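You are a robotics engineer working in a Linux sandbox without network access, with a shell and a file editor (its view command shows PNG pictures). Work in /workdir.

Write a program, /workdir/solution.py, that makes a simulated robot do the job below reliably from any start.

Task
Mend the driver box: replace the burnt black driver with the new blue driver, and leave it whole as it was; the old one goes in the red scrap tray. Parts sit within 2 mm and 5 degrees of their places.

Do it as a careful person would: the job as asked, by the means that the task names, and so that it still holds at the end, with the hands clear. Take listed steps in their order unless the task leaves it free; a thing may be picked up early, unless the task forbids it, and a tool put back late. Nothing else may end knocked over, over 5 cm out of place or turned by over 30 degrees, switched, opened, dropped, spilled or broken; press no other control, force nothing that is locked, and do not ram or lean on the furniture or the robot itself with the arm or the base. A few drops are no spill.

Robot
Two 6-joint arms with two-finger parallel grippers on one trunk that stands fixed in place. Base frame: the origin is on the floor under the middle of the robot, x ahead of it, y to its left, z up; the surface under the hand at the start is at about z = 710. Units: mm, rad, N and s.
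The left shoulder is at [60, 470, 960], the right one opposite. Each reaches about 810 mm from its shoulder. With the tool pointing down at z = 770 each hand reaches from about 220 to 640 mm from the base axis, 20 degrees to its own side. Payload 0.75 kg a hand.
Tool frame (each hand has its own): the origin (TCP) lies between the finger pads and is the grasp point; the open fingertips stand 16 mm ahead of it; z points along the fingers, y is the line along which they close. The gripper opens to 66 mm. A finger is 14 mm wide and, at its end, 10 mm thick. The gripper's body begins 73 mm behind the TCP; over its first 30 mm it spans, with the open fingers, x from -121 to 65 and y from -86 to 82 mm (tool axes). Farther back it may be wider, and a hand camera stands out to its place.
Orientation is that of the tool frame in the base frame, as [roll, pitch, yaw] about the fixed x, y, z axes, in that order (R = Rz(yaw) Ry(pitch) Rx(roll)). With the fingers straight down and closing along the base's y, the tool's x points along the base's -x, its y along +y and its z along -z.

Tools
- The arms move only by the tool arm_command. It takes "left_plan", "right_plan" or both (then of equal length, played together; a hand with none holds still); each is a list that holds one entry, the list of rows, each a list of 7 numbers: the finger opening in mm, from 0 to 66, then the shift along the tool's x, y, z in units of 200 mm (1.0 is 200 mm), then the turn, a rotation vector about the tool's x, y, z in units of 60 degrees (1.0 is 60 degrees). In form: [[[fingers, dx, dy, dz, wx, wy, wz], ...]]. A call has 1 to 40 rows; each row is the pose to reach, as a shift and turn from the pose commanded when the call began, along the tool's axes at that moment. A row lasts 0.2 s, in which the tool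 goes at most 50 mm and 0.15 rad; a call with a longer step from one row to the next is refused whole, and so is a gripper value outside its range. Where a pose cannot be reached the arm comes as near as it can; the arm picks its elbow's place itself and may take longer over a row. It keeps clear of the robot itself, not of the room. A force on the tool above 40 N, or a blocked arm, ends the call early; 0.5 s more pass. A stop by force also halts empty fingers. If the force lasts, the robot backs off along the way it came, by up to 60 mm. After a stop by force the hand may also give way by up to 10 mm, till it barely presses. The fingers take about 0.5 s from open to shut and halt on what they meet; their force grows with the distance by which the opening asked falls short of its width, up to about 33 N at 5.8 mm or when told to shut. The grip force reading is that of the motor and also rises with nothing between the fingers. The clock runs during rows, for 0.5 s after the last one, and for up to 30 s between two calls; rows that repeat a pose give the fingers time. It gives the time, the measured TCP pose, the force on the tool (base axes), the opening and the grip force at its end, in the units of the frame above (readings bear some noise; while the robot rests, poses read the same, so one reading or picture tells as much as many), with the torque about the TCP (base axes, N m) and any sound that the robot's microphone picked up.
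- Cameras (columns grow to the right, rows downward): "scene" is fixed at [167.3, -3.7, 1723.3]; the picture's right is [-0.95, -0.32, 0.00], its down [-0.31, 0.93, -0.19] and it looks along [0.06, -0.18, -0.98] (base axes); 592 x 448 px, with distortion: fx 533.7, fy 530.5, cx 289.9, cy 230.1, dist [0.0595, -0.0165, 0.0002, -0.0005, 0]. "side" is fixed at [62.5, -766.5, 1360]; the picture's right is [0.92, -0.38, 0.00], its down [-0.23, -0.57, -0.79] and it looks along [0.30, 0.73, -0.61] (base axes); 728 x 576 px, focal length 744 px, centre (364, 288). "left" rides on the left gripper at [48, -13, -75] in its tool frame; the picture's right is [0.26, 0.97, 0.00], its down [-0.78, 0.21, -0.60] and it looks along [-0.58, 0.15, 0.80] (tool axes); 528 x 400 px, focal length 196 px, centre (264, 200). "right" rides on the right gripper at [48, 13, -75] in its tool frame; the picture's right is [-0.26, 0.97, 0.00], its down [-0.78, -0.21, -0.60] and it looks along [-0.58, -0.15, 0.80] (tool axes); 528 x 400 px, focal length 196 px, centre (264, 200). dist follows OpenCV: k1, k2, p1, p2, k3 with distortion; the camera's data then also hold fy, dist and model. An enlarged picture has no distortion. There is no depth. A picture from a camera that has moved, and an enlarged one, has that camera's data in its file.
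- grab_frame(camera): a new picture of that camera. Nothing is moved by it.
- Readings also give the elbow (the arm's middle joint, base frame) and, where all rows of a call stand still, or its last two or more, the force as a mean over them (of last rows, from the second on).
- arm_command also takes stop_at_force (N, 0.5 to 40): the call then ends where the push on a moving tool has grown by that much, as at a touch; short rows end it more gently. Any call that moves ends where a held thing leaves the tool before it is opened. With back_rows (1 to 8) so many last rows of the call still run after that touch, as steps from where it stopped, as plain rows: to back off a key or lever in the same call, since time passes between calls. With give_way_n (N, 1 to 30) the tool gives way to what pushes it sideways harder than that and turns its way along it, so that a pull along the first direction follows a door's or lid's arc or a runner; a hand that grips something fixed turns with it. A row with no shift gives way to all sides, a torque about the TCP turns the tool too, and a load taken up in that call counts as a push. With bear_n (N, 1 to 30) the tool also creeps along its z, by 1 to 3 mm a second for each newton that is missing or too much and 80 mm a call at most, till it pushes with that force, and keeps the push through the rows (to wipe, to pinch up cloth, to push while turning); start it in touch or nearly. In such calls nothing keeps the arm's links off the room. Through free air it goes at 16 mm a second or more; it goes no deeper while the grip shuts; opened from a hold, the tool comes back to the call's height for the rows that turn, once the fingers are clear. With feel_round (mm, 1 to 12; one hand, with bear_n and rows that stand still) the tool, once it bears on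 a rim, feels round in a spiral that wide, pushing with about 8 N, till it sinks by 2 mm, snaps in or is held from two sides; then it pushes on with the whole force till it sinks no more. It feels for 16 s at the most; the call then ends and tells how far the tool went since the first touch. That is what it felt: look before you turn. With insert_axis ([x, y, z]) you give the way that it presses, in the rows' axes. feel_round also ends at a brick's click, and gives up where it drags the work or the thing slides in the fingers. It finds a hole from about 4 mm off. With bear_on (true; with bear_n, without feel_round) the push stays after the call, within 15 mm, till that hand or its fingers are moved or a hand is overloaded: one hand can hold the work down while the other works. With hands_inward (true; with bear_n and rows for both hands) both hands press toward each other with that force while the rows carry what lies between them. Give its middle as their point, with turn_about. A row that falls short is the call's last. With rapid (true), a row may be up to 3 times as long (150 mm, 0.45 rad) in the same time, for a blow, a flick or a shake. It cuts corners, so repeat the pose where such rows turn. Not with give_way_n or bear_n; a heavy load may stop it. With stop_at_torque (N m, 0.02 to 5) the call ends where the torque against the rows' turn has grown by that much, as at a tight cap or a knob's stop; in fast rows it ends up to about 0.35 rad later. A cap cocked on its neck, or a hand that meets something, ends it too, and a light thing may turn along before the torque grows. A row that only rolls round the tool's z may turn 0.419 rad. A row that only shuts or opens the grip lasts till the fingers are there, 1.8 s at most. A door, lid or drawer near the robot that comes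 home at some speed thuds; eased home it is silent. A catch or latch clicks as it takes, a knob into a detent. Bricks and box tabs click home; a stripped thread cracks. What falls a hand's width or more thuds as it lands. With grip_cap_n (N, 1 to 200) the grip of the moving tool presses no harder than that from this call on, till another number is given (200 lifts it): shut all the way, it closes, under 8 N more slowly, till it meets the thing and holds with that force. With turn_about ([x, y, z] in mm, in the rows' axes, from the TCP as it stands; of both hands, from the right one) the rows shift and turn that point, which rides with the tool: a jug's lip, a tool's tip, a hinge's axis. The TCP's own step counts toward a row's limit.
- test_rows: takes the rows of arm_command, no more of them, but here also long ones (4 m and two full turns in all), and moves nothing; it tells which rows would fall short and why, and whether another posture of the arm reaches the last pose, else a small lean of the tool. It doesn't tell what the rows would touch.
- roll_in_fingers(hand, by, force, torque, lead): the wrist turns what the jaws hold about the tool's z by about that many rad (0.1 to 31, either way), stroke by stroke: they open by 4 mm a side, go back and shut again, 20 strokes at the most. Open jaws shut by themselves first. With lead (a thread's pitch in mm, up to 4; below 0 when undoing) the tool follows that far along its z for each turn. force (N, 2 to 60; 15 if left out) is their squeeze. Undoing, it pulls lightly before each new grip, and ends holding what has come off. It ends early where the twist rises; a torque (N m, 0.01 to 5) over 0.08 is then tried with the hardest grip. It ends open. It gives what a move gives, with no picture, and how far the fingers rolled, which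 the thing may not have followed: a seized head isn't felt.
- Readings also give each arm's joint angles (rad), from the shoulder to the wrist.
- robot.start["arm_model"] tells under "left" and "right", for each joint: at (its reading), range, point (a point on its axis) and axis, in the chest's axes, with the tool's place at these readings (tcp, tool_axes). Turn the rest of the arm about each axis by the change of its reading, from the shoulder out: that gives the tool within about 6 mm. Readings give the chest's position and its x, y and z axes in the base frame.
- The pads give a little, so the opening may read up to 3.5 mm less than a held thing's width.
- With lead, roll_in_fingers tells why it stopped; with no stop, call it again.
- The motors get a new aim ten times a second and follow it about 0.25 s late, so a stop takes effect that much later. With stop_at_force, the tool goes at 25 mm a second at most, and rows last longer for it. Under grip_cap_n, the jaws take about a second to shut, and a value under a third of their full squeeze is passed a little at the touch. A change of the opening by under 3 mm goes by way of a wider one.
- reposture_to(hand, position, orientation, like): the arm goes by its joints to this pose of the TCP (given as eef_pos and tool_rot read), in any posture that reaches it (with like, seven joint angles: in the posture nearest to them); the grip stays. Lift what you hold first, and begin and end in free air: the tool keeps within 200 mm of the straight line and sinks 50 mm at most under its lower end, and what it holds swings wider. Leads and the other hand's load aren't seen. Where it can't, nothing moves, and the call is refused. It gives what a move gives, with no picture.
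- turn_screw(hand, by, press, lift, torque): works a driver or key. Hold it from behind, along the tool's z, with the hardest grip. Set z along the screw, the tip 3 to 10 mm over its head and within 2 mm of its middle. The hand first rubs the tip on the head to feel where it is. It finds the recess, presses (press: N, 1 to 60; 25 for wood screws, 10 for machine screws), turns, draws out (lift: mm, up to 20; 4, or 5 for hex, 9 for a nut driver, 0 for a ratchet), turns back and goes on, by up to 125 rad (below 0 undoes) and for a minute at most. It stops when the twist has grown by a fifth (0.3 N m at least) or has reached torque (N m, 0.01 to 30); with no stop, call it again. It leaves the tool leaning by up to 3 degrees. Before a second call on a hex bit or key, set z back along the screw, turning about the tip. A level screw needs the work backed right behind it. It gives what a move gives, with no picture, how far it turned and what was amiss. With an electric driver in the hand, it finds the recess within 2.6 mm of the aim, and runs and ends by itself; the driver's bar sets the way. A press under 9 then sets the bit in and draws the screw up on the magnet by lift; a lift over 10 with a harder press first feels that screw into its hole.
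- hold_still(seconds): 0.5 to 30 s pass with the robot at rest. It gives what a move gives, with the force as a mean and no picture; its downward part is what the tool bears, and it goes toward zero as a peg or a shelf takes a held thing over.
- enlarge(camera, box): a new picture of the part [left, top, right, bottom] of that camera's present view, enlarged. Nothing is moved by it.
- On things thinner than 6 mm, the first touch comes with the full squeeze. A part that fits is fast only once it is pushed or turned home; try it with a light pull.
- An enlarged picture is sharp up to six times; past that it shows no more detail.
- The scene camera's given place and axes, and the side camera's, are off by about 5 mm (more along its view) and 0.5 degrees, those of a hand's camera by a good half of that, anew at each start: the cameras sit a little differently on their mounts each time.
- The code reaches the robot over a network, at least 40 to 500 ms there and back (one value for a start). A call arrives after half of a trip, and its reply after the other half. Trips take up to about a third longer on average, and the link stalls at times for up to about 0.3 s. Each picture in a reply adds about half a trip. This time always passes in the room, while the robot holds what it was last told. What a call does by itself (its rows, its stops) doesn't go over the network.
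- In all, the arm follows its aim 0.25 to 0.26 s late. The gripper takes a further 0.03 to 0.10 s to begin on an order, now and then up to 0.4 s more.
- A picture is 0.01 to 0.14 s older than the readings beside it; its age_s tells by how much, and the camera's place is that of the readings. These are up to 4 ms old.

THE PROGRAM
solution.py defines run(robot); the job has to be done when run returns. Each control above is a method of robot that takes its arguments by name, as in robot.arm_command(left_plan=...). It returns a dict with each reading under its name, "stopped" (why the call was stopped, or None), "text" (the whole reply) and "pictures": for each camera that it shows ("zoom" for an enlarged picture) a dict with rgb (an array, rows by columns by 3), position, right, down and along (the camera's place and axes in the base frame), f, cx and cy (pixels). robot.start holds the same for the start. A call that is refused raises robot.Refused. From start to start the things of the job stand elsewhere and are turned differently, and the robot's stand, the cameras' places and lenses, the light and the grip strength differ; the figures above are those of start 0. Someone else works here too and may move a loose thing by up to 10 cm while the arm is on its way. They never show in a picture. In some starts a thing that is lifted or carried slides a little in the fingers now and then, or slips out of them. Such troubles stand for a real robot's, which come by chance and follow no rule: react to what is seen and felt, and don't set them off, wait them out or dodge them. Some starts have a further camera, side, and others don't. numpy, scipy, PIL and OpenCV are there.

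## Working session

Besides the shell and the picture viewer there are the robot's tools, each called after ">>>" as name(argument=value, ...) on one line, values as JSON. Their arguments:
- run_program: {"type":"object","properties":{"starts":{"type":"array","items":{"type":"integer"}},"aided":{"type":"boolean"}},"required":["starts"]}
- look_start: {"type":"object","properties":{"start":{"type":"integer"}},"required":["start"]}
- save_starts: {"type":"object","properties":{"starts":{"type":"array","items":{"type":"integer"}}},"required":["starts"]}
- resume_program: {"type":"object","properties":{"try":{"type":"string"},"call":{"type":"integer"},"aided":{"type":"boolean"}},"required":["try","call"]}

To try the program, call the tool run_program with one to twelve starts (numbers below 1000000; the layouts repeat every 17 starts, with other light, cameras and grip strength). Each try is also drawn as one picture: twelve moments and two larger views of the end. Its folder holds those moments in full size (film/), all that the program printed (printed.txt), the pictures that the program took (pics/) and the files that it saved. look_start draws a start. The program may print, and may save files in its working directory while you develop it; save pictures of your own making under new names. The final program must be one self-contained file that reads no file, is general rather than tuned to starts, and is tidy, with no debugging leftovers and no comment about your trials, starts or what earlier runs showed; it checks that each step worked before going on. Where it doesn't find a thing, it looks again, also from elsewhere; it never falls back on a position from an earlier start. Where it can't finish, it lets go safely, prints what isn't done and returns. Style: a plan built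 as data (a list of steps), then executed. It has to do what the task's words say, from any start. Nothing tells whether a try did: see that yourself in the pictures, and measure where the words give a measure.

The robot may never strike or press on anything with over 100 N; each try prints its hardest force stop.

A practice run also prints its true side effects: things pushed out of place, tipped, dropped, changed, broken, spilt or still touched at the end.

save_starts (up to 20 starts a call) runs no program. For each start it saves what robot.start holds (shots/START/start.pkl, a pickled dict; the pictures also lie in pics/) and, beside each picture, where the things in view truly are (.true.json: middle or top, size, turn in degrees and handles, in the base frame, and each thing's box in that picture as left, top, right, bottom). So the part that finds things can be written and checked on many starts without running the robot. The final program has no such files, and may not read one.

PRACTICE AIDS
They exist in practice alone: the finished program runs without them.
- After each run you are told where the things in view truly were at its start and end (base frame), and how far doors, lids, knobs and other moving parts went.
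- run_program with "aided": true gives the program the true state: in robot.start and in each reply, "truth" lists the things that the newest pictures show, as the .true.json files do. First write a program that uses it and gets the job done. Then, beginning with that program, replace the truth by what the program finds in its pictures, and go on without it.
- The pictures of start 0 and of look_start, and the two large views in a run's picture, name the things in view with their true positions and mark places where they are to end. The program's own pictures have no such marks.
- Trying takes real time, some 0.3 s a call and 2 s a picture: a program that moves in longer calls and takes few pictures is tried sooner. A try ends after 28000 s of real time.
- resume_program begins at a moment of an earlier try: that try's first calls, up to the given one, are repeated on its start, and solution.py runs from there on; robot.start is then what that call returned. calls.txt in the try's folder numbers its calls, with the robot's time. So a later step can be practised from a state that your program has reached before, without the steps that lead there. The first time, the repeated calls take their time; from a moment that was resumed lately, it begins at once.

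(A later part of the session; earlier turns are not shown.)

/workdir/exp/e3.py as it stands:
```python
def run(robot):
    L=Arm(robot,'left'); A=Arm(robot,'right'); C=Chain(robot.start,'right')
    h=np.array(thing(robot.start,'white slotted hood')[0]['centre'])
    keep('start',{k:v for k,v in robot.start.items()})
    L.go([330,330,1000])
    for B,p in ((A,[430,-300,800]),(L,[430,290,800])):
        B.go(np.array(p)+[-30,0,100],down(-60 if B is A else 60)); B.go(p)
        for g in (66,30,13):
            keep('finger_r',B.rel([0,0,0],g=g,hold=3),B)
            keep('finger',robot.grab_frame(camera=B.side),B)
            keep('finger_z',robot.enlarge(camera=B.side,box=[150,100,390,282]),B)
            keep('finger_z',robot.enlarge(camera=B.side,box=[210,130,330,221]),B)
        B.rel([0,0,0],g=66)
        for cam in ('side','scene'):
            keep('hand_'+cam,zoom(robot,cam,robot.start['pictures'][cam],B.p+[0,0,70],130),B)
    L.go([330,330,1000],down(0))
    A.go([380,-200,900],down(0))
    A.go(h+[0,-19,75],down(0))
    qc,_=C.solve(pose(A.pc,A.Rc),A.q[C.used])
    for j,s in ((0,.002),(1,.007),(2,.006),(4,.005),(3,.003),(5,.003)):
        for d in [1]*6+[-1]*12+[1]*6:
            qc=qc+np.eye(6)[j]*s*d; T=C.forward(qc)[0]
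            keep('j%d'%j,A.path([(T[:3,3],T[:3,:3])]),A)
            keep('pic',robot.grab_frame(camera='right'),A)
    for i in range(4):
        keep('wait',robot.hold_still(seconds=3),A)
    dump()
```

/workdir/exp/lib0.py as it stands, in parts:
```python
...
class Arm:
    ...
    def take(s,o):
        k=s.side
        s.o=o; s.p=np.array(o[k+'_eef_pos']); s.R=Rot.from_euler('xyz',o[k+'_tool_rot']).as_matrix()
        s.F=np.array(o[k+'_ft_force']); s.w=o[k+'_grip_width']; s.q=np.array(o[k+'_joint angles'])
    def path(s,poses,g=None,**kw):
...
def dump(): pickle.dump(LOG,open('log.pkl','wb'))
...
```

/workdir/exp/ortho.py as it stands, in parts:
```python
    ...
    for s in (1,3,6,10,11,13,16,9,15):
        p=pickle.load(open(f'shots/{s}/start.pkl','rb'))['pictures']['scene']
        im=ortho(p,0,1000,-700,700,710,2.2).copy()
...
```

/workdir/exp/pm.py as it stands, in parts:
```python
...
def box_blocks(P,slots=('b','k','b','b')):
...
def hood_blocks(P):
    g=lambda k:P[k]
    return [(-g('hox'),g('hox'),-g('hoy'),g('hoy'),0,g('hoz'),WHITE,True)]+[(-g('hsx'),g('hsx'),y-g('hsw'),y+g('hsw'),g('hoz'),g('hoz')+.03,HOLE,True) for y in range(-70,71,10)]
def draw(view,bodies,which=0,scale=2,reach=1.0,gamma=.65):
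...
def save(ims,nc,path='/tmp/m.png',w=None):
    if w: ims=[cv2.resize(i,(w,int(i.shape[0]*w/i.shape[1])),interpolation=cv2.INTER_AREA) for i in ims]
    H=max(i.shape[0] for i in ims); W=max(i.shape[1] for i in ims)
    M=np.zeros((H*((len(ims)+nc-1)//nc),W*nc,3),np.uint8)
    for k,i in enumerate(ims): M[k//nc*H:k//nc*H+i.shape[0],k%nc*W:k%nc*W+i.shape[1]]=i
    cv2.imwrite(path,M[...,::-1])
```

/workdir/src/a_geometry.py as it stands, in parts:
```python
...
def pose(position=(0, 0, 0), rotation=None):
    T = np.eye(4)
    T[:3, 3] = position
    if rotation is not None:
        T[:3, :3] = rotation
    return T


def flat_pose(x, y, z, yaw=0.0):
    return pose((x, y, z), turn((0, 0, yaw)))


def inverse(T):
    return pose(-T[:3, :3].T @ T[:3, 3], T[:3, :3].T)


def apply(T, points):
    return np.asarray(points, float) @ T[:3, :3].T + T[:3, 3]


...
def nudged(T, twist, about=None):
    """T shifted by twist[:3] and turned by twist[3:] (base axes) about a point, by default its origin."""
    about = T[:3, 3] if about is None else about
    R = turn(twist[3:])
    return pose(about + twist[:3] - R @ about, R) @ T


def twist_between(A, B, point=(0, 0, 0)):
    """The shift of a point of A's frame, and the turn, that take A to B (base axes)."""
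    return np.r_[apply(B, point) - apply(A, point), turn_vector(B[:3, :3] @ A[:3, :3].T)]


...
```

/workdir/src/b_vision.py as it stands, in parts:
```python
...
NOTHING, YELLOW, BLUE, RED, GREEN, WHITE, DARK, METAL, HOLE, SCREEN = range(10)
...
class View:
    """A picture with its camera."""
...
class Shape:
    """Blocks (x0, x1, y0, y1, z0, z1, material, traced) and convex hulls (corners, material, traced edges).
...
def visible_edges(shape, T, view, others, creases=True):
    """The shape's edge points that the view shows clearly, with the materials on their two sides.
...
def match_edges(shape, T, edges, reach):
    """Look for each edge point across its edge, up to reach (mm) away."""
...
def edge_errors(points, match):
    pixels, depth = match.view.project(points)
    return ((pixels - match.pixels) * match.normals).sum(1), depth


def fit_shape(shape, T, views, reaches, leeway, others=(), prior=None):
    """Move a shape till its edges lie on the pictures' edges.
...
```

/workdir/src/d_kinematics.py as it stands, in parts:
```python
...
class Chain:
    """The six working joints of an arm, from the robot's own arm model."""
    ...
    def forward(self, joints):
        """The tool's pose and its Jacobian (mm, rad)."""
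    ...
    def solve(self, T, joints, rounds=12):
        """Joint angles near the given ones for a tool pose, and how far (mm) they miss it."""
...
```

```bash
cd /workdir; df -h . | tail -1; python3 -c "import matplotlib; print(matplotlib.__version__)"; cat > exp/t3.py <<'E'
import pickle,time
for f in ('src/a_geometry.py','src/b_vision.py','src/d_kinematics.py','exp/pm.py','exp/ba.py'): exec(open(f).read())
np.set_printoptions(precision=1,suppress=True,linewidth=200)
L=pickle.load(open('runs/007_start14/log.pkl','rb'))
save([(255*(list(l['o']['pictures'].values())[0]['rgb']/255)**.6).astype(np.uint8) for l in L if l['tag'] in ('finger','finger_z','hand_side','hand_scene')][:11]+[(255*(l['o']['pictures']['zoom']['rgb']/255)**.6).astype(np.uint8) for l in L if l['tag']=='hand_side'][1:],3,w=600,path='/tmp/m2.png')
P=pickle.load(open('/tmp/P.pkl','rb'))
box=Shape(box_blocks(P,(None,)*4)+hood_blocks(P))
C=Chain(L[0]['o'],'right'); Tb=flat_pose(405,-60,752); T=Tb; rows=[]
for i,l in enumerate(L):
    if l['tag'][0]=='j' or l['tag']=='wait':
        o=l['o']; q=np.array(o['right_joint angles'])[C.used]; Tr=pose(o['right_eef_pos'],Rotation.from_euler('xyz',o['right_tool_rot']).as_matrix())
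        qm,_=C.solve(Tr,q); qc,_=C.solve(pose(l['pc'],l['Rc']),q)
        if l['tag']!='wait':
            v=View(L[i+1]['o']['pictures']['right'])
            f=fit_shape(box,T,[v],(14,10,6,4,2,1) if not rows else (3,2,1,.7),[10]*3+[.1]*3); T=f.pose
            if not rows: save([draw(v,[(box,T)],scale=3)],1)
        Tt=Tb@inverse(T)@Tr; qt,_=C.solve(Tt,q)
        rows.append((l['tag'],qc,qm,qt,f.share,o['right_ft_force'],twist_between(Tr,Tt)))
pickle.dump(rows,open('/tmp/rows.pkl','wb'))
q0=rows[0][1]; e0=rows[0][3]-rows[0][2]; print(e0*1e3, rows[0][6][:3],np.degrees(rows[0][6][3:]))
for k,r in enumerate(rows):
    if k%2 or r[0] in('j1','wait'):
        j=int(r[0][1]) if r[0]!='wait' else 1
        print(r[0],'cmd %.0f'%((r[1]-q0)[j]*1e3),'read',(r[2]-rows[0][2])*1e3,'true-read',(r[3]-r[2]-e0)*1e3,'lag %.1f'%((r[2]-r[1])[j]*1e3))
E
python3 exp/t3.py
```

```text
/dev/vda        252G  1.9G   80G   3% /
[  5.3 -30.1  60.7 -22.7 -64.3 -47.3] [-0.5 -2.7 -1.2] [ 0.6 -2.2  3.5]
j0 cmd 2 read [ 1.6 -0.4  0.5 -1.6 -1.4  1. ] true-read [-0.2  0.2  0.3  0.4 -1.6 -1.1] lag -3.7
j0 cmd 6 read [ 6.1 -0.4  1.1 -1.6 -2.   1.5] true-read [-0.2  0.6 -0.5  0.3 -0.8 -0.8] lag -3.2
j0 cmd 10 read [ 9.6  1.7 -2.4 -0.   0.7  1.4] true-read [ 0.5  0.7 -1.2 -0.9  0.   1. ] lag -3.7
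j0 cmd 6 read [ 9.7  2.6 -3.7 -3.   1.3  0.6] true-read [ 0.1  0.6 -0.8 -0.5 -0.1 -0.1] lag 0.4
j0 cmd 2 read [ 8.9  2.4 -2.2 -3.7  0.8  0. ] true-read [-0.2  1.2 -2.4  0.2  1.7 -0.3] lag 3.6
j0 cmd -2 read [ 3.   3.2 -4.5 -1.4  2.8  0.3] true-read [-0.6  1.8 -3.6  1.3  3.4 -0.2] lag 1.7
j0 cmd -6 read [-0.2  3.3 -3.3 -1.4  1.5 -0.7] true-read [-0.6  0.9 -1.5 -0.   0.4 -0.4] lag 2.5
j0 cmd -10 read [-2.5  3.6 -3.1 -5.1  2.   1.3] true-read [ 0.4 -0.5  1.4 -0.8 -1.3  1.4] lag 4.2
j0 cmd -14 read [-6.4  5.5 -6.  -5.8  3.6  0.7] true-read [-0.2 -1.9  3.5 -0.8 -3.3 -0.3] lag 4.3
j0 cmd -10 read [-7.5  5.7 -7.  -3.5  5.   0.7] true-read [-0.1 -1.7  3.1 -0.8 -3.  -0.6] lag -0.8
j0 cmd -6 read [-3.3  5.2 -7.9 -4.9  8.   7.4] true-read [ 0.  -0.8  1.8 -0.6 -1.7 -0.1] lag -0.6
j0 cmd -2 read [-2.9  6.6 -8.7 -1.4  3.6 -0.4] true-read [-0.2 -1.1  1.9 -1.2 -1.8  0.5] lag -4.2
j1 cmd 7 read [-2.   6.6 -6.3 -1.8  6.1  0.6] true-read [-0.1  0.3 -0.4 -0.6  0.1 -0.1] lag -2.5
j1 cmd 14 read [-2.5  8.9 -7.7 -1.2  3.1 -0.1] true-read [ 0.5  0.1  0.6 -1.3 -1.5  0.7] lag -7.2
j1 cmd 21 read [-2.1 19.9 -7.5 -0.3  6.  -0. ] true-read [-0.1 -1.2  3.  -1.1 -3.6 -0.6] lag -3.2
j1 cmd 28 read [-1.7 21.2 -7.3 -0.3  4.6  0.4] true-read [ 0.2 -0.5  2.5 -0.9 -4.2 -0.1] lag -9.0
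j1 cmd 35 read [-1.4 34.2 -7.1 -0.1  4.8  0.5] true-read [ 0.  -1.3  4.8 -0.6 -6.4 -0.3] lag -3.0
j1 cmd 42 read [-1.1 39.4 -9.7 -0.6  5.8  1. ] true-read [-0.  -0.   2.5 -0.1 -3.2  0.5] lag -4.8
j1 cmd 35 read [-0.6 42.3 -9.4 -3.2  6.9  4.3] true-read [-0.1 -0.4  3.  -1.3 -4.5  0.5] lag 5.2
j1 cmd 28 read [-0.8 41.7 -8.5 -3.9  7.4  4.3] true-read [-0.3  0.   1.9 -0.9 -3.1  0.7] lag 11.5
j1 cmd 21 read [ -0.2  42.5 -10.   -5.4   9.6   3.5] true-read [-0.6  0.4  1.2 -0.5 -2.4  0.3] lag 19.3
j1 cmd 14 read [-0.1 40.8 -7.3 -4.8  6.4  3.4] true-read [-0.3  0.4  0.8 -0.8 -2.   0.8] lag 24.7
j1 cmd 7 read [ 1.1 40.3 -7.3 -5.   4.2  2.8] true-read [-0.5  0.4  1.  -0.6 -1.5  0.2] lag 31.1
j1 cmd -0 read [ 0.7 41.  -9.8 -5.   6.   2.3] true-read [-0.3 -1.4  4.9 -1.2 -6.1 -1.1] lag 38.9
j1 cmd -7 read [ 1.2 32.3 -9.7 -3.2  6.7  4.2] true-read [ 0.4 -0.7  2.2 -1.2 -2.6  0.9] lag 37.1
j1 cmd -14 read [  1.6  28.3 -10.5  -3.2  11.5   4.6] true-read [-0.3 -0.3  2.  -0.5 -2.7  0.1] lag 40.2
j1 cmd -21 read [ 1.3 19.8 -7.9 -1.6  8.1  3.8] true-read [ 0.2 -1.3  2.6 -1.  -2.5  0.6] lag 38.6
j1 cmd -28 read [  1.4  10.5 -12.4  -5.3  12.1   5.1] true-read [ 0.2  0.6 -1.6 -0.7  1.2  0.6] lag 36.3
j1 cmd -35 read [  1.9   2.2 -10.5  -4.4  10.    5.4] true-read [ 1.1 -0.8  0.9 -1.7 -0.7  1.3] lag 35.0
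j1 cmd -42 read [ 1.  -1.9 -8.9 -2.4  8.8  3.8] true-read [ 0.5  0.1 -0.7 -0.9  0.2  0.5] lag 37.9
j1 cmd -35 read [  1.1  -1.3 -11.9  -2.4  11.1   3.8] true-read [ 0.6 -0.1 -0.3 -1.1 -0.   0.6] lag 31.6
j1 cmd -28 read [ 1.  -3.3 -5.6 -2.6  2.6  3.9] true-read [ 0.3 -0.4  0.5 -1.1 -1.6  0.7] lag 22.6
j1 cmd -21 read [ 1.3 -3.9 -4.9 -2.6  2.4  4.1] true-read [ 0.3 -0.2  0.4 -0.8 -1.2  0.6] lag 15.0
j1 cmd -14 read [ 1.2 -3.5 -5.5 -4.2  2.9  4.6] true-read [ 0.8  2.1 -4.1 -1.8  3.2  1.6] lag 8.3
j1 cmd -7 read [ 1.6 -3.7 -5.1 -3.2  6.3  6.7] true-read [ 0.5 -0.  -0.1 -2.  -0.5  1.6] lag 1.1
j1 cmd -0 read [ 1.9 -2.8 -7.2 -3.3  6.   6.9] true-read [-0.1  0.8 -1.7  0.   0.9 -0. ] lag -5.0
j2 cmd 12 read [ 1.6 -2.9  3.3 -2.6  5.4 -0.7] true-read [-0.1  0.4  0.5  0.2 -1.9  0. ] lag -7.5
j2 cmd 24 read [ 1.5 -1.9 16.2 -1.9  2.9 -1.1] true-read [-0.   0.3 -0.1 -0.1 -1.2  0. ] lag -6.6
j2 cmd 36 read [ 1.3 -1.6 23.  -1.1  8.5 -1.7] true-read [ 0.6 -0.3  0.9 -1.2 -2.4  1.1] lag -11.8
j2 cmd 24 read [ 1.7 -0.9 22.7 -2.4 10.9 -0.8] true-read [ 0.7 -1.2  4.3 -1.3 -6.5  0.6] lag -0.0
j2 cmd 12 read [ 1.3  0.4  6.1 -4.  12.8 -2.5] true-read [ 0.4  0.4 -0.  -0.8 -0.6  0.5] lag -4.7
j2 cmd -0 read [ 1.7  2.1 -6.3 -2.3 14.2 -2.8] true-read [-0.1 -0.6  1.1 -0.4 -1.2 -0. ] lag -5.1
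j2 cmd -12 read [  1.4   2.7 -19.5  -2.5  10.4  -3. ] true-read [ 0.8  0.4 -0.6 -2.  -0.1  1.7] lag -6.3
j2 cmd -24 read [  2.    3.1 -28.6  -5.2  11.5  -1.6] true-read [ 0.7 -1.7  2.9 -1.5 -2.7  1.1] lag -3.4
j2 cmd -36 read [  1.6   4.  -38.1  -1.6   7.2  -1.4] true-read [-0.6 -0.5  1.1  0.7 -0.9 -1.8] lag -0.9
j2 cmd -24 read [  2.3   4.8 -38.3  -2.2   8.7  -0.5] true-read [ 0.4  0.1 -0.9 -1.4  1.4  1.3] lag -13.1
j2 cmd -12 read [  2.1   6.5 -24.8  -1.2   9.   -0.7] true-read [ 0.9  0.5 -1.  -1.9  0.3  1.4] lag -11.6
j2 cmd -0 read [  1.6   4.9 -12.2  -1.6   6.   -3.1] true-read [-0.2 -0.7  1.7 -0.1 -2.2 -0.5] lag -11.0
j4 cmd 10 read [  1.3   5.2 -10.3  -4.7  14.6  -4.3] true-read [-0.4  0.4  0.4  0.4 -0.9 -0.6] lag 3.4
j4 cmd 20 read [  1.3   5.3 -10.4  -3.2  23.7   0.1] true-read [-0.9 -1.6  3.4  0.6 -3.6 -2.1] lag 2.6
j4 cmd 30 read [  2.1   5.7 -10.3  -4.1  31.8   2.3] true-read [ 0.7 -0.1  1.1 -1.2 -2.   1. ] lag 0.7
j4 cmd 20 read [  1.7   6.4 -11.6   0.6  36.3  -0.8] true-read [-0.1 -0.2  0.5  0.2 -0.3 -0.4] lag 15.2
j4 cmd 10 read [  0.9   6.9 -12.4  -1.2  20.4  -1. ] true-read [ 0.2  1.2 -1.4 -0.1  1.3  0.8] lag 9.3
j4 cmd 0 read [  1.5   6.6 -12.1  -4.4  17.9  -0.2] true-read [ 0.5  0.2  0.4 -0.8 -0.7  1.1] lag 16.7
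j4 cmd -10 read [  2.1   6.8 -12.2  -4.6   4.3   0.5] true-read [ 0.5 -0.7  1.3 -0.5 -1.1  0.5] lag 13.1
j4 cmd -20 read [  2.    6.8 -13.3  -3.   -7.   -2.2] true-read [ 0.6 -0.   0.8 -1.9 -1.8  1. ] lag 11.9
j4 cmd -30 read [  1.7   9.2 -16.7  -3.8  -6.7  -2.3] true-read [-0.3  0.2 -0.5 -0.2  0.3 -0.3] lag 22.2
j4 cmd -20 read [  1.    8.1  -6.4  -3.1 -16.6  -3.1] true-read [ 0.1 -0.2  0.8 -1.6 -1.5  0.2] lag 2.3
j4 cmd -10 read [  1.3   8.4  -6.3  -1.9 -10.6  -1.2] true-read [ 0.1 -0.6  1.3 -0.2 -1.8 -0.7] lag -1.8
j4 cmd 0 read [ 1.9  8.1 -5.5 -7.   6.2 -0.9] true-read [ 0.1  0.2  0.9 -0.  -1.2  0.1] lag 5.1
j3 cmd 6 read [ 1.5  8.9 -6.9  2.1  6.4 -0.3] true-read [ 0.3 -0.4  1.2 -0.9 -1.3  0.7] lag -9.0
j3 cmd 12 read [ 1.3  8.8 -8.9  7.4  8.8 -1.3] true-read [ 0.4 -0.4  0.9 -0.8 -1.6  0.5] lag -9.7
j3 cmd 18 read [ 1.8  8.4 -7.7 12.6  5.5 -0.6] true-read [ 0.   0.1  1.   0.6 -1.8 -0.9] lag -10.5
j3 cmd 12 read [  1.7   9.7 -10.3  11.1   8.3  -0.2] true-read [ 0.2  0.1  0.7  0.4 -1.4 -0.1] lag -6.0
j3 cmd 6 read [ 1.4  9.3 -9.1 11.1  7.6 -0.4] true-read [ 0.1 -0.9  2.8  0.3 -3.8 -1.2] lag -0.0
j3 cmd -0 read [ 0.8  8.5 -6.2  0.5  4.8  0.6] true-read [ 0.3 -0.1  0.2 -0.4 -0.3  0.3] lag -4.6
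j3 cmd -6 read [ 0.8  8.4 -5.   0.5  3.6  0.6] true-read [ 0.2  0.3 -0.4 -0.4  0.2  0.3] lag 1.4
j3 cmd -12 read [  1.    9.3  -6.9 -13.1   5.4   0.4] true-read [ 0.1  0.5  0.  -0.8 -0.6  1.1] lag -6.2
j3 cmd -18 read [  1.5   9.1  -6.5 -13.9   4.5  -0.8] true-read [-0.1  0.8 -1.1 -0.7 -0.2  1. ] lag -1.0
j3 cmd -12 read [  1.2   9.4  -7.5 -13.9   5.2  -1.1] true-read [ 0.3  0.8 -1.  -1.5 -0.4  1.5] lag -7.0
j3 cmd -6 read [  0.9   7.3  -5.  -10.3   2.5  -2.6] true-read [ 0.6  0.2 -0.  -1.7 -0.1  1.8] lag -9.4
j3 cmd -0 read [  1.7   9.9 -10.2  -6.3   7.1   3.8] true-read [ 0.7  0.   0.5 -2.  -1.3  2.4] lag -11.4
j5 cmd 6 read [ 2.1  8.7 -6.5 -4.1  3.8  3.6] true-read [ 0.2 -0.1  1.  -0.8 -2.   0.4] lag -0.3
j5 cmd 12 read [ 1.4  9.  -6.8  0.5  4.8  7.3] true-read [ 0.3 -0.4  1.3 -0.2 -1.9  0. ] lag -2.7
j5 cmd 18 read [ 1.4  9.2 -6.8 -1.6  5.5 16. ] true-read [ 0.   0.3  0.1  0.2 -1.2 -0.2] lag 0.1
j5 cmd 12 read [ 1.4  9.7 -7.7 -1.6  6.  17.9] true-read [ 0.5  0.1  0.4 -0.6 -1.7  0.4] lag 8.0
j5 cmd 6 read [ 1.9  8.6 -5.3 -3.3  3.4 15. ] true-read [ 0.   0.4  0.  -1.1 -0.5  0.5] lag 11.1
j5 cmd 0 read [ 2.4  9.7 -7.2 -0.2  5.4  6.4] true-read [-0.3 -0.8  1.9 -0.5 -1.8 -0.4] lag 8.5
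j5 cmd -6 read [ 1.9  8.  -4.3 -1.1  2.   0.1] true-read [ 0.2 -2.5  5.2 -0.9 -6.4 -1.4] lag 8.2
j5 cmd -12 read [ 2.   9.2 -6.7 -3.4  4.1 -4. ] true-read [ 0.4  0.9 -1.5 -0.9  1.   1.2] lag 10.1
j5 cmd -18 read [  2.2   9.3  -5.9   0.4   3.6 -13.2] true-read [-0.7  0.2  0.4  1.3 -0.9 -1.3] lag 6.9
j5 cmd -12 read [  1.5   9.1  -5.2   0.4   3.1 -13.8] true-read [-0.6  0.1  0.4  0.8 -0.8 -0.7] lag 0.3
j5 cmd -6 read [ 1.3  7.7 -2.2 -1.2  0.2 -7.5] true-read [-0.5  0.5 -0.7  0.8  0.1 -1. ] lag 0.6
j5 cmd -0 read [ 1.2  8.1 -3.3 -1.2  0.9 -7.5] true-read [ 0.  -0.   0.1 -0.5 -0.2  0.2] lag -5.4
wait cmd -0 read [ 1.5  8.7 -5.5 -1.2  2.5 -7.3] true-read [ 0.1 -0.2  0.3 -0.5 -0.3  0.2] lag 6.6
wait cmd 0 read [ 1.5  9.1 -6.6 -1.2  3.2 -7.3] true-read [ 0.1 -0.2  0.4 -0.5 -0.3  0.2] lag 6.9
wait cmd 0 read [ 2.3  8.9 -7.  -2.7  2.4 -6. ] true-read [ 0.1 -0.3  0.6 -0.5 -0.5  0.3] lag 6.7
wait cmd 0 read [ 2.3  8.6 -5.9 -2.7  1.7 -5.9] true-read [ 0.1 -0.3  0.5 -0.5 -0.5  0.3] lag 6.4Traceback (most recent call last):
  File "<string>", line 1, in <module>
    import matplotlib; print(matplotlib.__version__)
    ^^^^^^^^^^^^^^^^^
ModuleNotFoundError: No module named 'matplotlib'
```

View /tmp/m2.png

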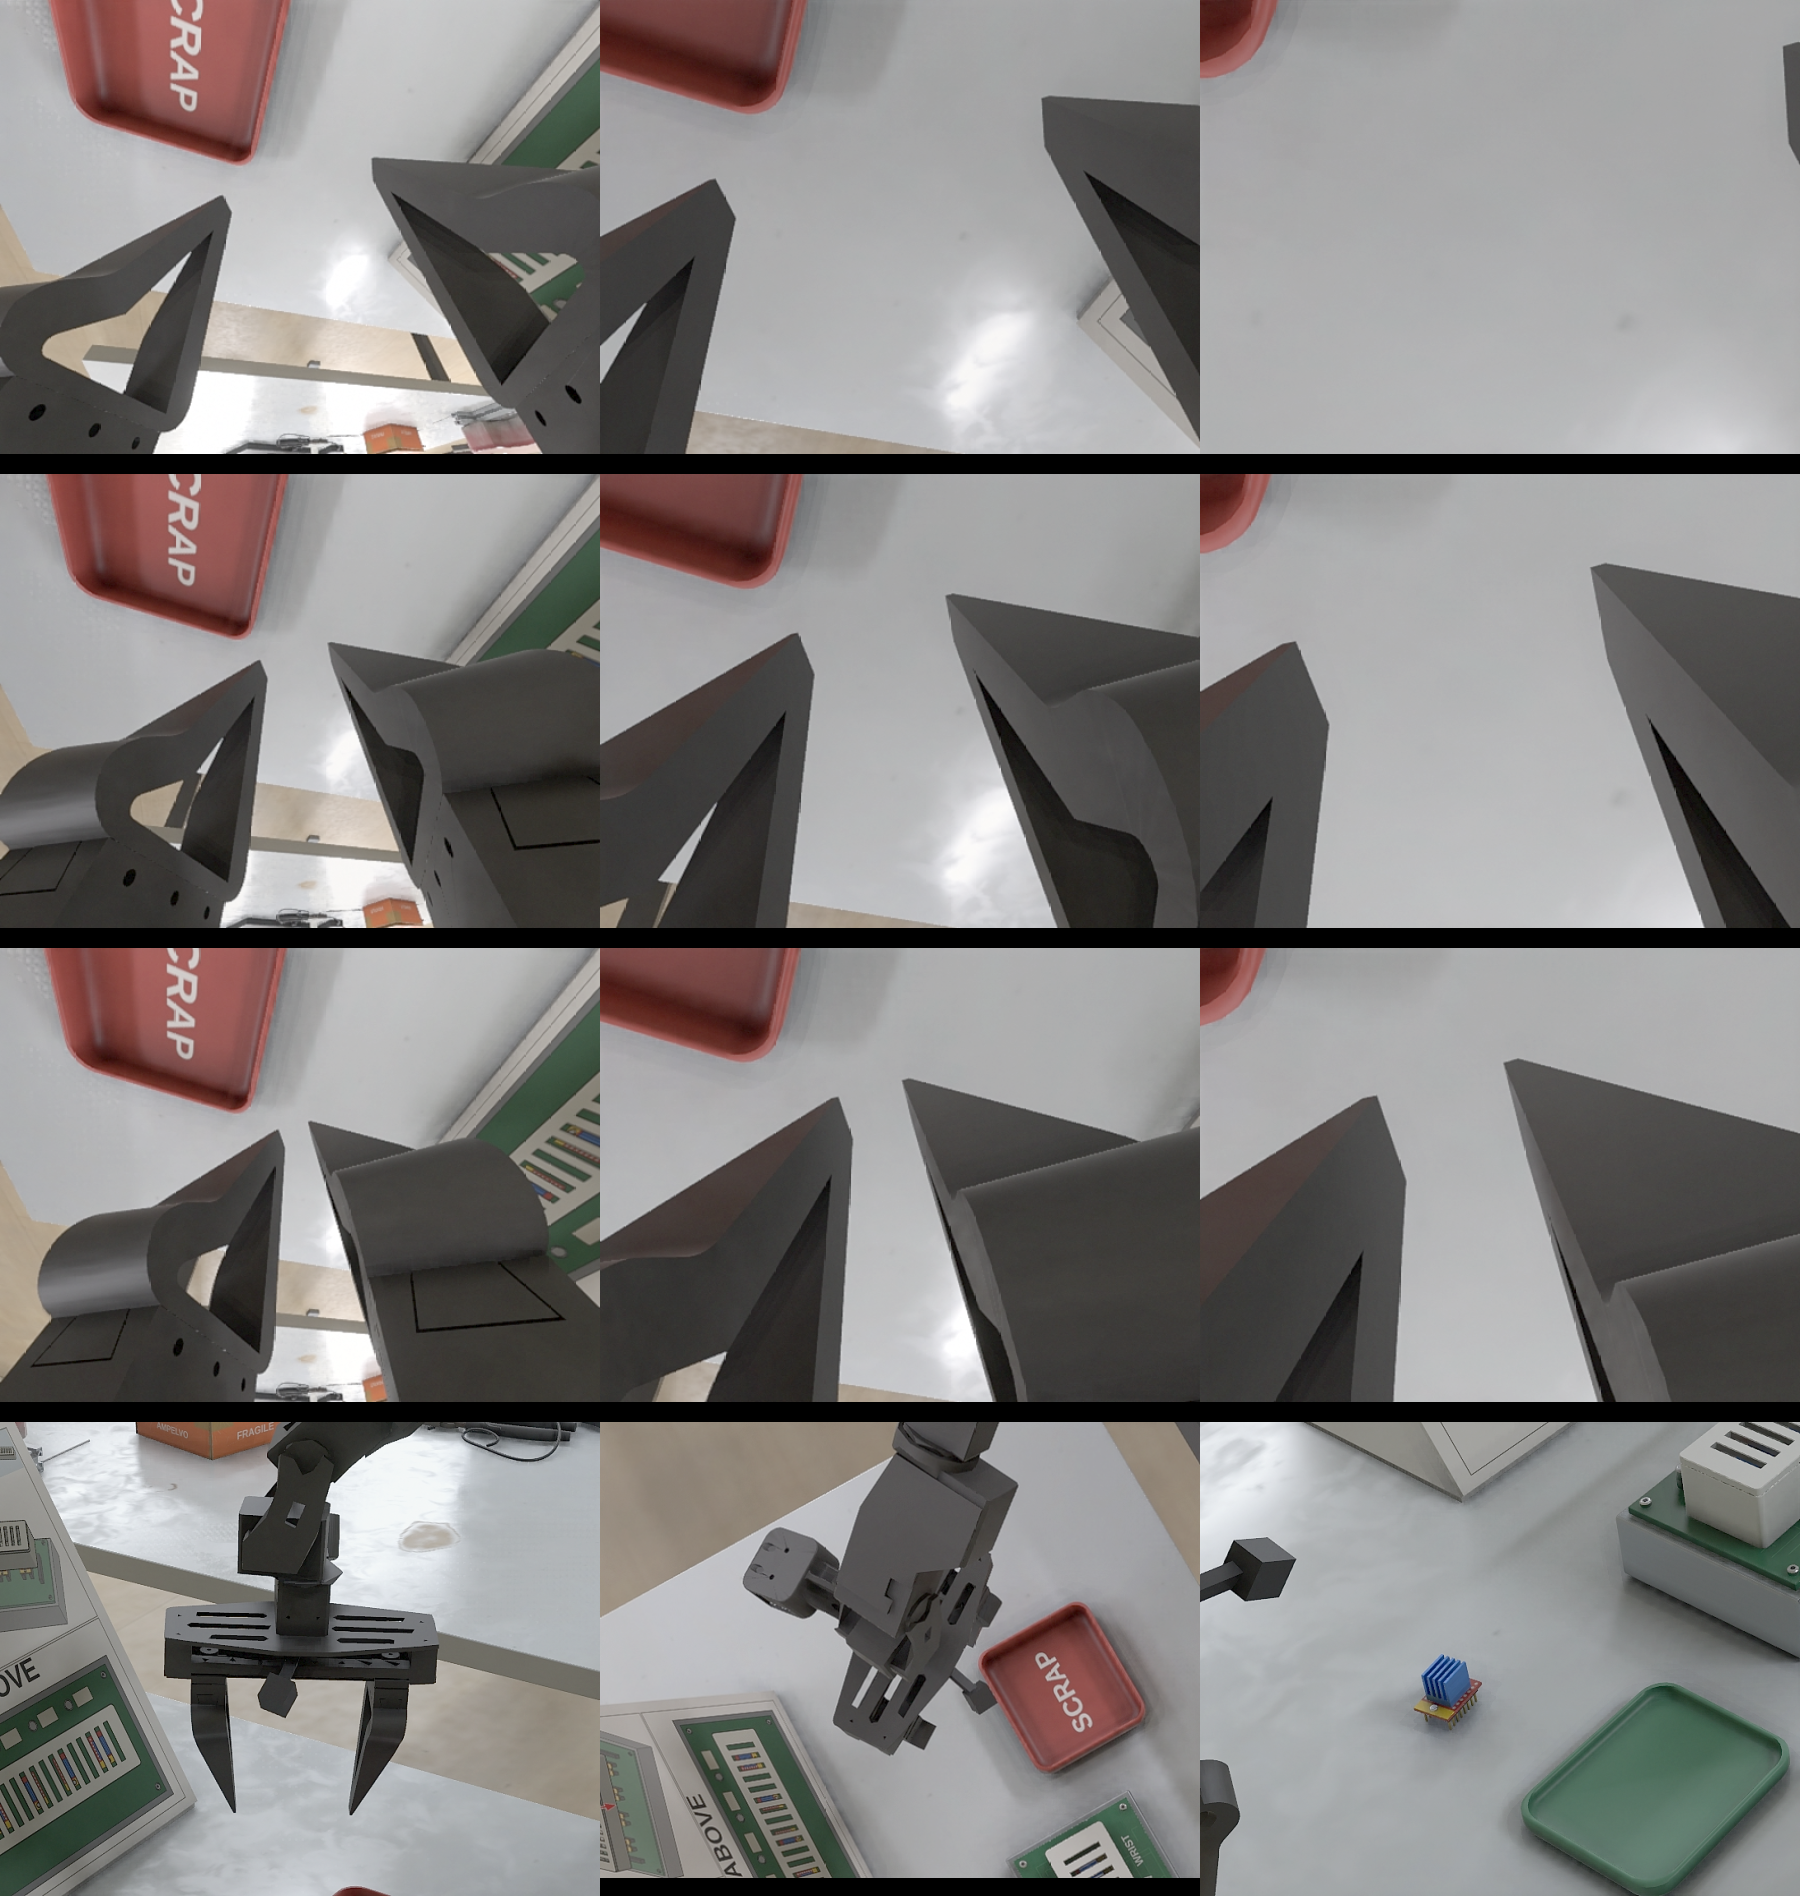

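```bash
cd /workdir
cat > exp/t4.py <<'E'
import pickle,time
from scipy.optimize import least_squares
for f in ('src/a_geometry.py','src/b_vision.py','src/d_kinematics.py','exp/pm.py','exp/ba.py'): exec(open(f).read())
np.set_printoptions(precision=3,suppress=True,linewidth=200)
def reading(o,s): return pose(o[s+'_eef_pos'],Rotation.from_euler('xyz',o[s+'_tool_rot']).as_matrix())
def campose(v): return pose(v.eye,v.axes.T)
M={}
for side in ('left','right'):
    Ms=[]
    for s in range(34):
        o=pickle.load(open(f'shots/{s}/start.pkl','rb')); Ms.append(inverse(reading(o,side))@campose(View(o['pictures'][side])))
    Ms=np.array(Ms); print(side,Ms.mean(0)[:3],Ms.std(0)[:3].max(0)); M[side]=pose(Ms.mean(0)[:3,3],Rotation.from_matrix(Ms[:,:3,:3]).mean().as_matrix())
pickle.dump(M,open('/tmp/M.pkl','wb'))
def fingers(F,w):
    a,k1,k2,ky,t0,d,ki=F; hulls=[]
    for s in (-1,1):
        c=[]
        for z in (16,-14):
            h=16-z
            c+=[(a+k1*h,s*(w/2+d+ki*h),z),(a+k1*h,s*(w/2+d+t0+ky*h),z),(-a-k2*h,s*(w/2+d+t0+ky*h),z),(-a-k2*h,s*(w/2+d+ki*h),z)]
        hulls.append((np.array(c),DARK,[(0,1),(1,2),(2,3),(3,0),(0,4),(1,5),(2,6),(3,7)]))
    return Shape(hulls=hulls)
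L=pickle.load(open('runs/007_start14/log.pkl','rb')); obs=[]
for i,l in enumerate(L):
    if l['tag']=='finger_r':
        side=list(L[i+1]['o']['pictures'])[0]
        vs=[View(list(L[i+k]['o']['pictures'].values())[0]) for k in (2,3)]
        obs.append((side,l['o'][side+'_grip_width'],vs,campose(vs[0])@inverse(M[side])))
x=np.r_[7,.2,.2,.33,.8,0,0,np.zeros(12)]
def TT(x,side,T): k=7 if side=='right' else 13; return T@nudged(np.eye(4),x[k:k+6])
for reach in (8,6,4,3,2,1,.6,.4):
    ms=[]
    for side,w,vs,T in obs:
        sh=fingers(x[:7],w)
        for v in vs:
            e=visible_edges(sh,TT(x,side,T),v,())
            if len(e.index): ms.append((side,w,T,sh,match_edges(sh,TT(x,side,T),e,reach)))
    def res(x):
        r=[]
        for side,w,T,sh,m in ms:
            l=fingers(x[:7],w).lines; X=(l[sh.line_of,0]+sh.share[:,None]*(l[sh.line_of,1]-l[sh.line_of,0]))[m.index]
            r.append(edge_errors(apply(TT(x,side,T),X),m)[0])
        return np.concatenate(r+[x[7:]/np.array(([3]*3+[.004]*3)*2),[(x[1]-x[2])*300,x[6]*300]])
    x=least_squares(res,x,loss='soft_l1',diff_step=None,jac=lambda x:np.stack([(res(x+1e-4*e)-res(x))/1e-4 for e in np.eye(len(x))],1),max_nfev=8).x
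print(x[:7],x[7:13],x[13:],np.median(np.abs(res(x))),[o[1] for o in obs])
save([draw(vs[0],[(fingers(x[:7],w),TT(x,side,T))],reach=.5) for side,w,vs,T in obs],3,w=560)
E
python3 exp/t4.py
```

```text
left [[  0.256  -0.776  -0.577  48.116]
 [  0.967   0.205   0.153 -12.85 ]
 [  0.     -0.597   0.802 -74.562]] [0.001 0.001 0.001 0.714]
right [[ -0.256  -0.776  -0.577  48.275]
 [  0.967  -0.206  -0.153  12.68 ]
 [ -0.     -0.597   0.803 -74.036]] [0.001 0.001 0.001 0.338]
[ 5.047  0.217  0.302  0.464  1.78  -0.189  0.092] [ 5.276 -0.363 -1.225 -0.004  0.024  0.   ] [ 5.23  -2.157 -3.499 -0.001  0.025 -0.003] 0.24609149477475678 [65.9, 30.2, 12.9, 65.7, 30.1, 13.1]
```

View /tmp/m.png

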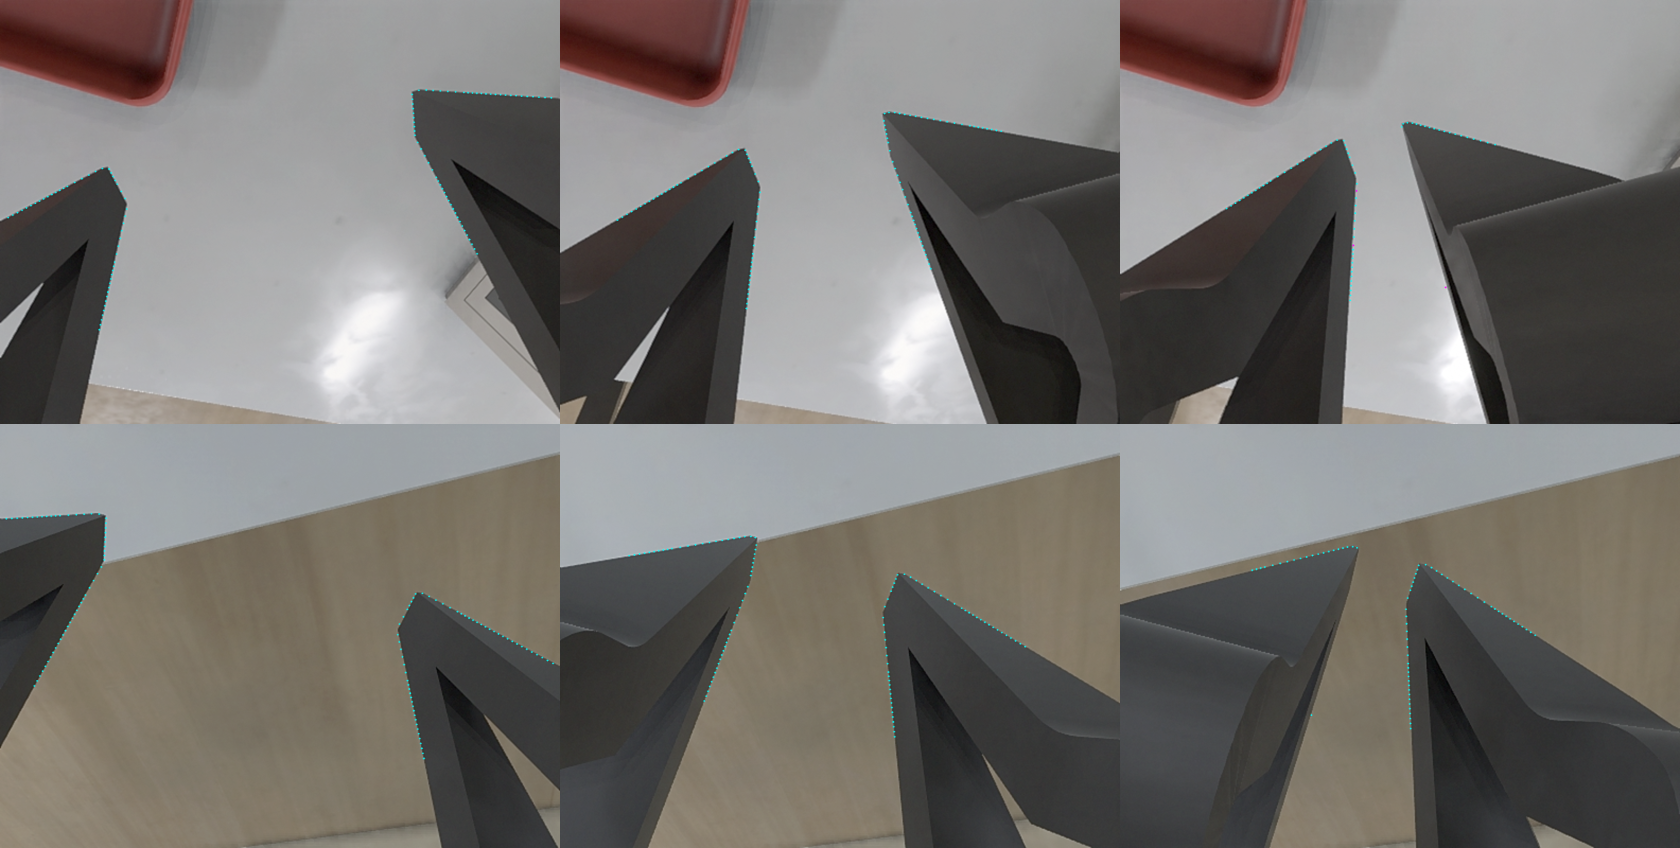

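```bash
cd /workdir; python3 - <<'E'
s=open('exp/t4.py').read()
s=s.replace("a,k1,k2,ky,t0,d,ki=F; hulls=[]","a,k1,k2,ky,t0,d,ki,sl,sy=F; hulls=[]")
s=s.replace("hulls.append((np.array(c),","c=np.array(c); c[:,2]+=sl*c[:,0]; c[:,1]+=s*sy*c[:,0]\n        hulls.append((np.array(c),")
s=s.replace("x[:7]","x[:9]").replace("x=np.r_[7,.2,.2,.33,.8,0,0,","x=np.r_[6,.25,.25,.4,1.5,0,0.05,0,0,").replace("k=7 if side=='right' else 13","k=9 if side=='right' else 15").replace("x[7:]/","x[9:]/").replace("x[7:13],x[13:]","x[9:15],x[15:]").replace("[(x[1]-x[2])*300,x[6]*300]","[(x[1]-x[2])*30,x[6]*10,x[8]*100]")
s+='''
F=x[:9]; pickle.dump(F,open('/tmp/F.pkl','wb'))
for side in ('left','right'):
  ds=[]
  for s in range(34):
    o=pickle.load(open(f'shots/{s}/start.pkl','rb')); v=View(o['pictures'][side]); T=campose(v)@inverse(M[side])
    f=fit_shape(fingers(F,o[side+'_grip_width']),T@pose((4,0,0)),[v],(7,5,3,2,1,.6),[3]*3+[.004]*3)
    ds.append(np.r_[twist_between(np.eye(4),inverse(T)@f.pose),f.share])
  ds=np.array(ds); print(side,np.median(ds,0),ds.std(0),np.sort(ds[:,-1])[:8])
'''
open('exp/t4.py','w').write(s)
E
python3 exp/t4.py | tail -3
```

```text
[ 4.938  0.19   0.359  0.458  1.682 -0.169  0.106  0.043  0.011] [ 5.643 -0.416 -1.19  -0.006 -0.    -0.001] [ 5.613 -2.163 -3.531  0.001  0.001 -0.003] 0.279375229625553 [65.9, 30.2, 12.9, 65.7, 30.1, 13.1]
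left [ 3.309 -0.338 -1.737  0.     0.    -0.001  0.963] [2.038 1.486 3.074 0.001 0.    0.002 0.129] [0.615 0.633 0.638 0.655 0.655 0.656 0.845 0.925]
right [ 4.111  0.822 -1.291  0.     0.    -0.001  0.945] [2.032 1.338 2.82  0.001 0.    0.003 0.052] [0.788 0.842 0.857 0.862 0.87  0.871 0.889 0.898]
```

```bash
cd /workdir
cat > exp/t5.py <<'E'
import pickle,time
for f in ('src/a_geometry.py','src/d_kinematics.py'): exec(open(f).read())
np.set_printoptions(precision=2,suppress=True,linewidth=200)
for run,s in (('005',7),('007',14)):
  C=Chain(pickle.load(open(f'shots/{s}/start.pkl','rb')),'right')
  L=pickle.load(open(f'runs/{run}_start{s}/log.pkl','rb')); X=[];Y=[]
  for l in L:
    o=l['o']
    if l['tag'] not in ('pull','down','grip','fix') and l['tag'][0]!='j': continue
    q=np.array(o['right_joint angles'])[C.used]; T=pose(o['right_eef_pos'],Rotation.from_euler('xyz',o['right_tool_rot']).as_matrix())
    qm,_=C.solve(T,q); qc,_=C.solve(pose(l['pc'],l['Rc']),q); J=C.forward(qm)[1]
    X.append(qm-qc); Y.append(J.T@np.r_[np.array(o['right_ft_force'])/1000,o['right_wrist_torque']])
  X=np.array(X);Y=np.array(Y)
  for j in range(6):
    k,b=np.polyfit(X[:,j],Y[:,j],1); print(run,j,'K %.1f'%k,'tau0 %.2f'%b,'lag at zero torque %.1f'%(-b/k*1e3),'res %.3f'%np.std(Y[:,j]-k*X[:,j]-b),'range',Y[:,j].min().round(2),Y[:,j].max().round(2))
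E
python3 exp/t5.py
```

```text
005 0 K 71.2 tau0 0.27 lag at zero torque -3.8 res 0.323 range -0.32 1.11
005 1 K 97.1 tau0 -1.84 lag at zero torque 19.0 res 1.302 range -4.89 3.12
005 2 K 117.1 tau0 -0.40 lag at zero torque 3.5 res 0.965 range -3.49 0.66
005 3 K 99.7 tau0 0.18 lag at zero torque -1.8 res 0.092 range -0.16 0.46
005 4 K 99.9 tau0 -0.83 lag at zero torque 8.4 res 0.440 range -2.75 0.69
005 5 K 10.7 tau0 0.01 lag at zero torque -1.4 res 0.040 range -0.06 0.13
007 0 K 43.0 tau0 0.02 lag at zero torque -0.4 res 0.300 range -0.62 1.0
007 1 K 10.2 tau0 -0.04 lag at zero torque 3.8 res 0.550 range -1.2 1.52
007 2 K 49.6 tau0 0.51 lag at zero torque -10.3 res 1.015 range -2.01 2.72
007 3 K 2.2 tau0 0.02 lag at zero torque -9.9 res 0.112 range -0.27 0.38
007 4 K 31.2 tau0 0.01 lag at zero torque -0.4 res 0.618 range -1.4 1.48
007 5 K -0.0 tau0 -0.00 lag at zero torque -95.4 res 0.023 range -0.06 0.06
```

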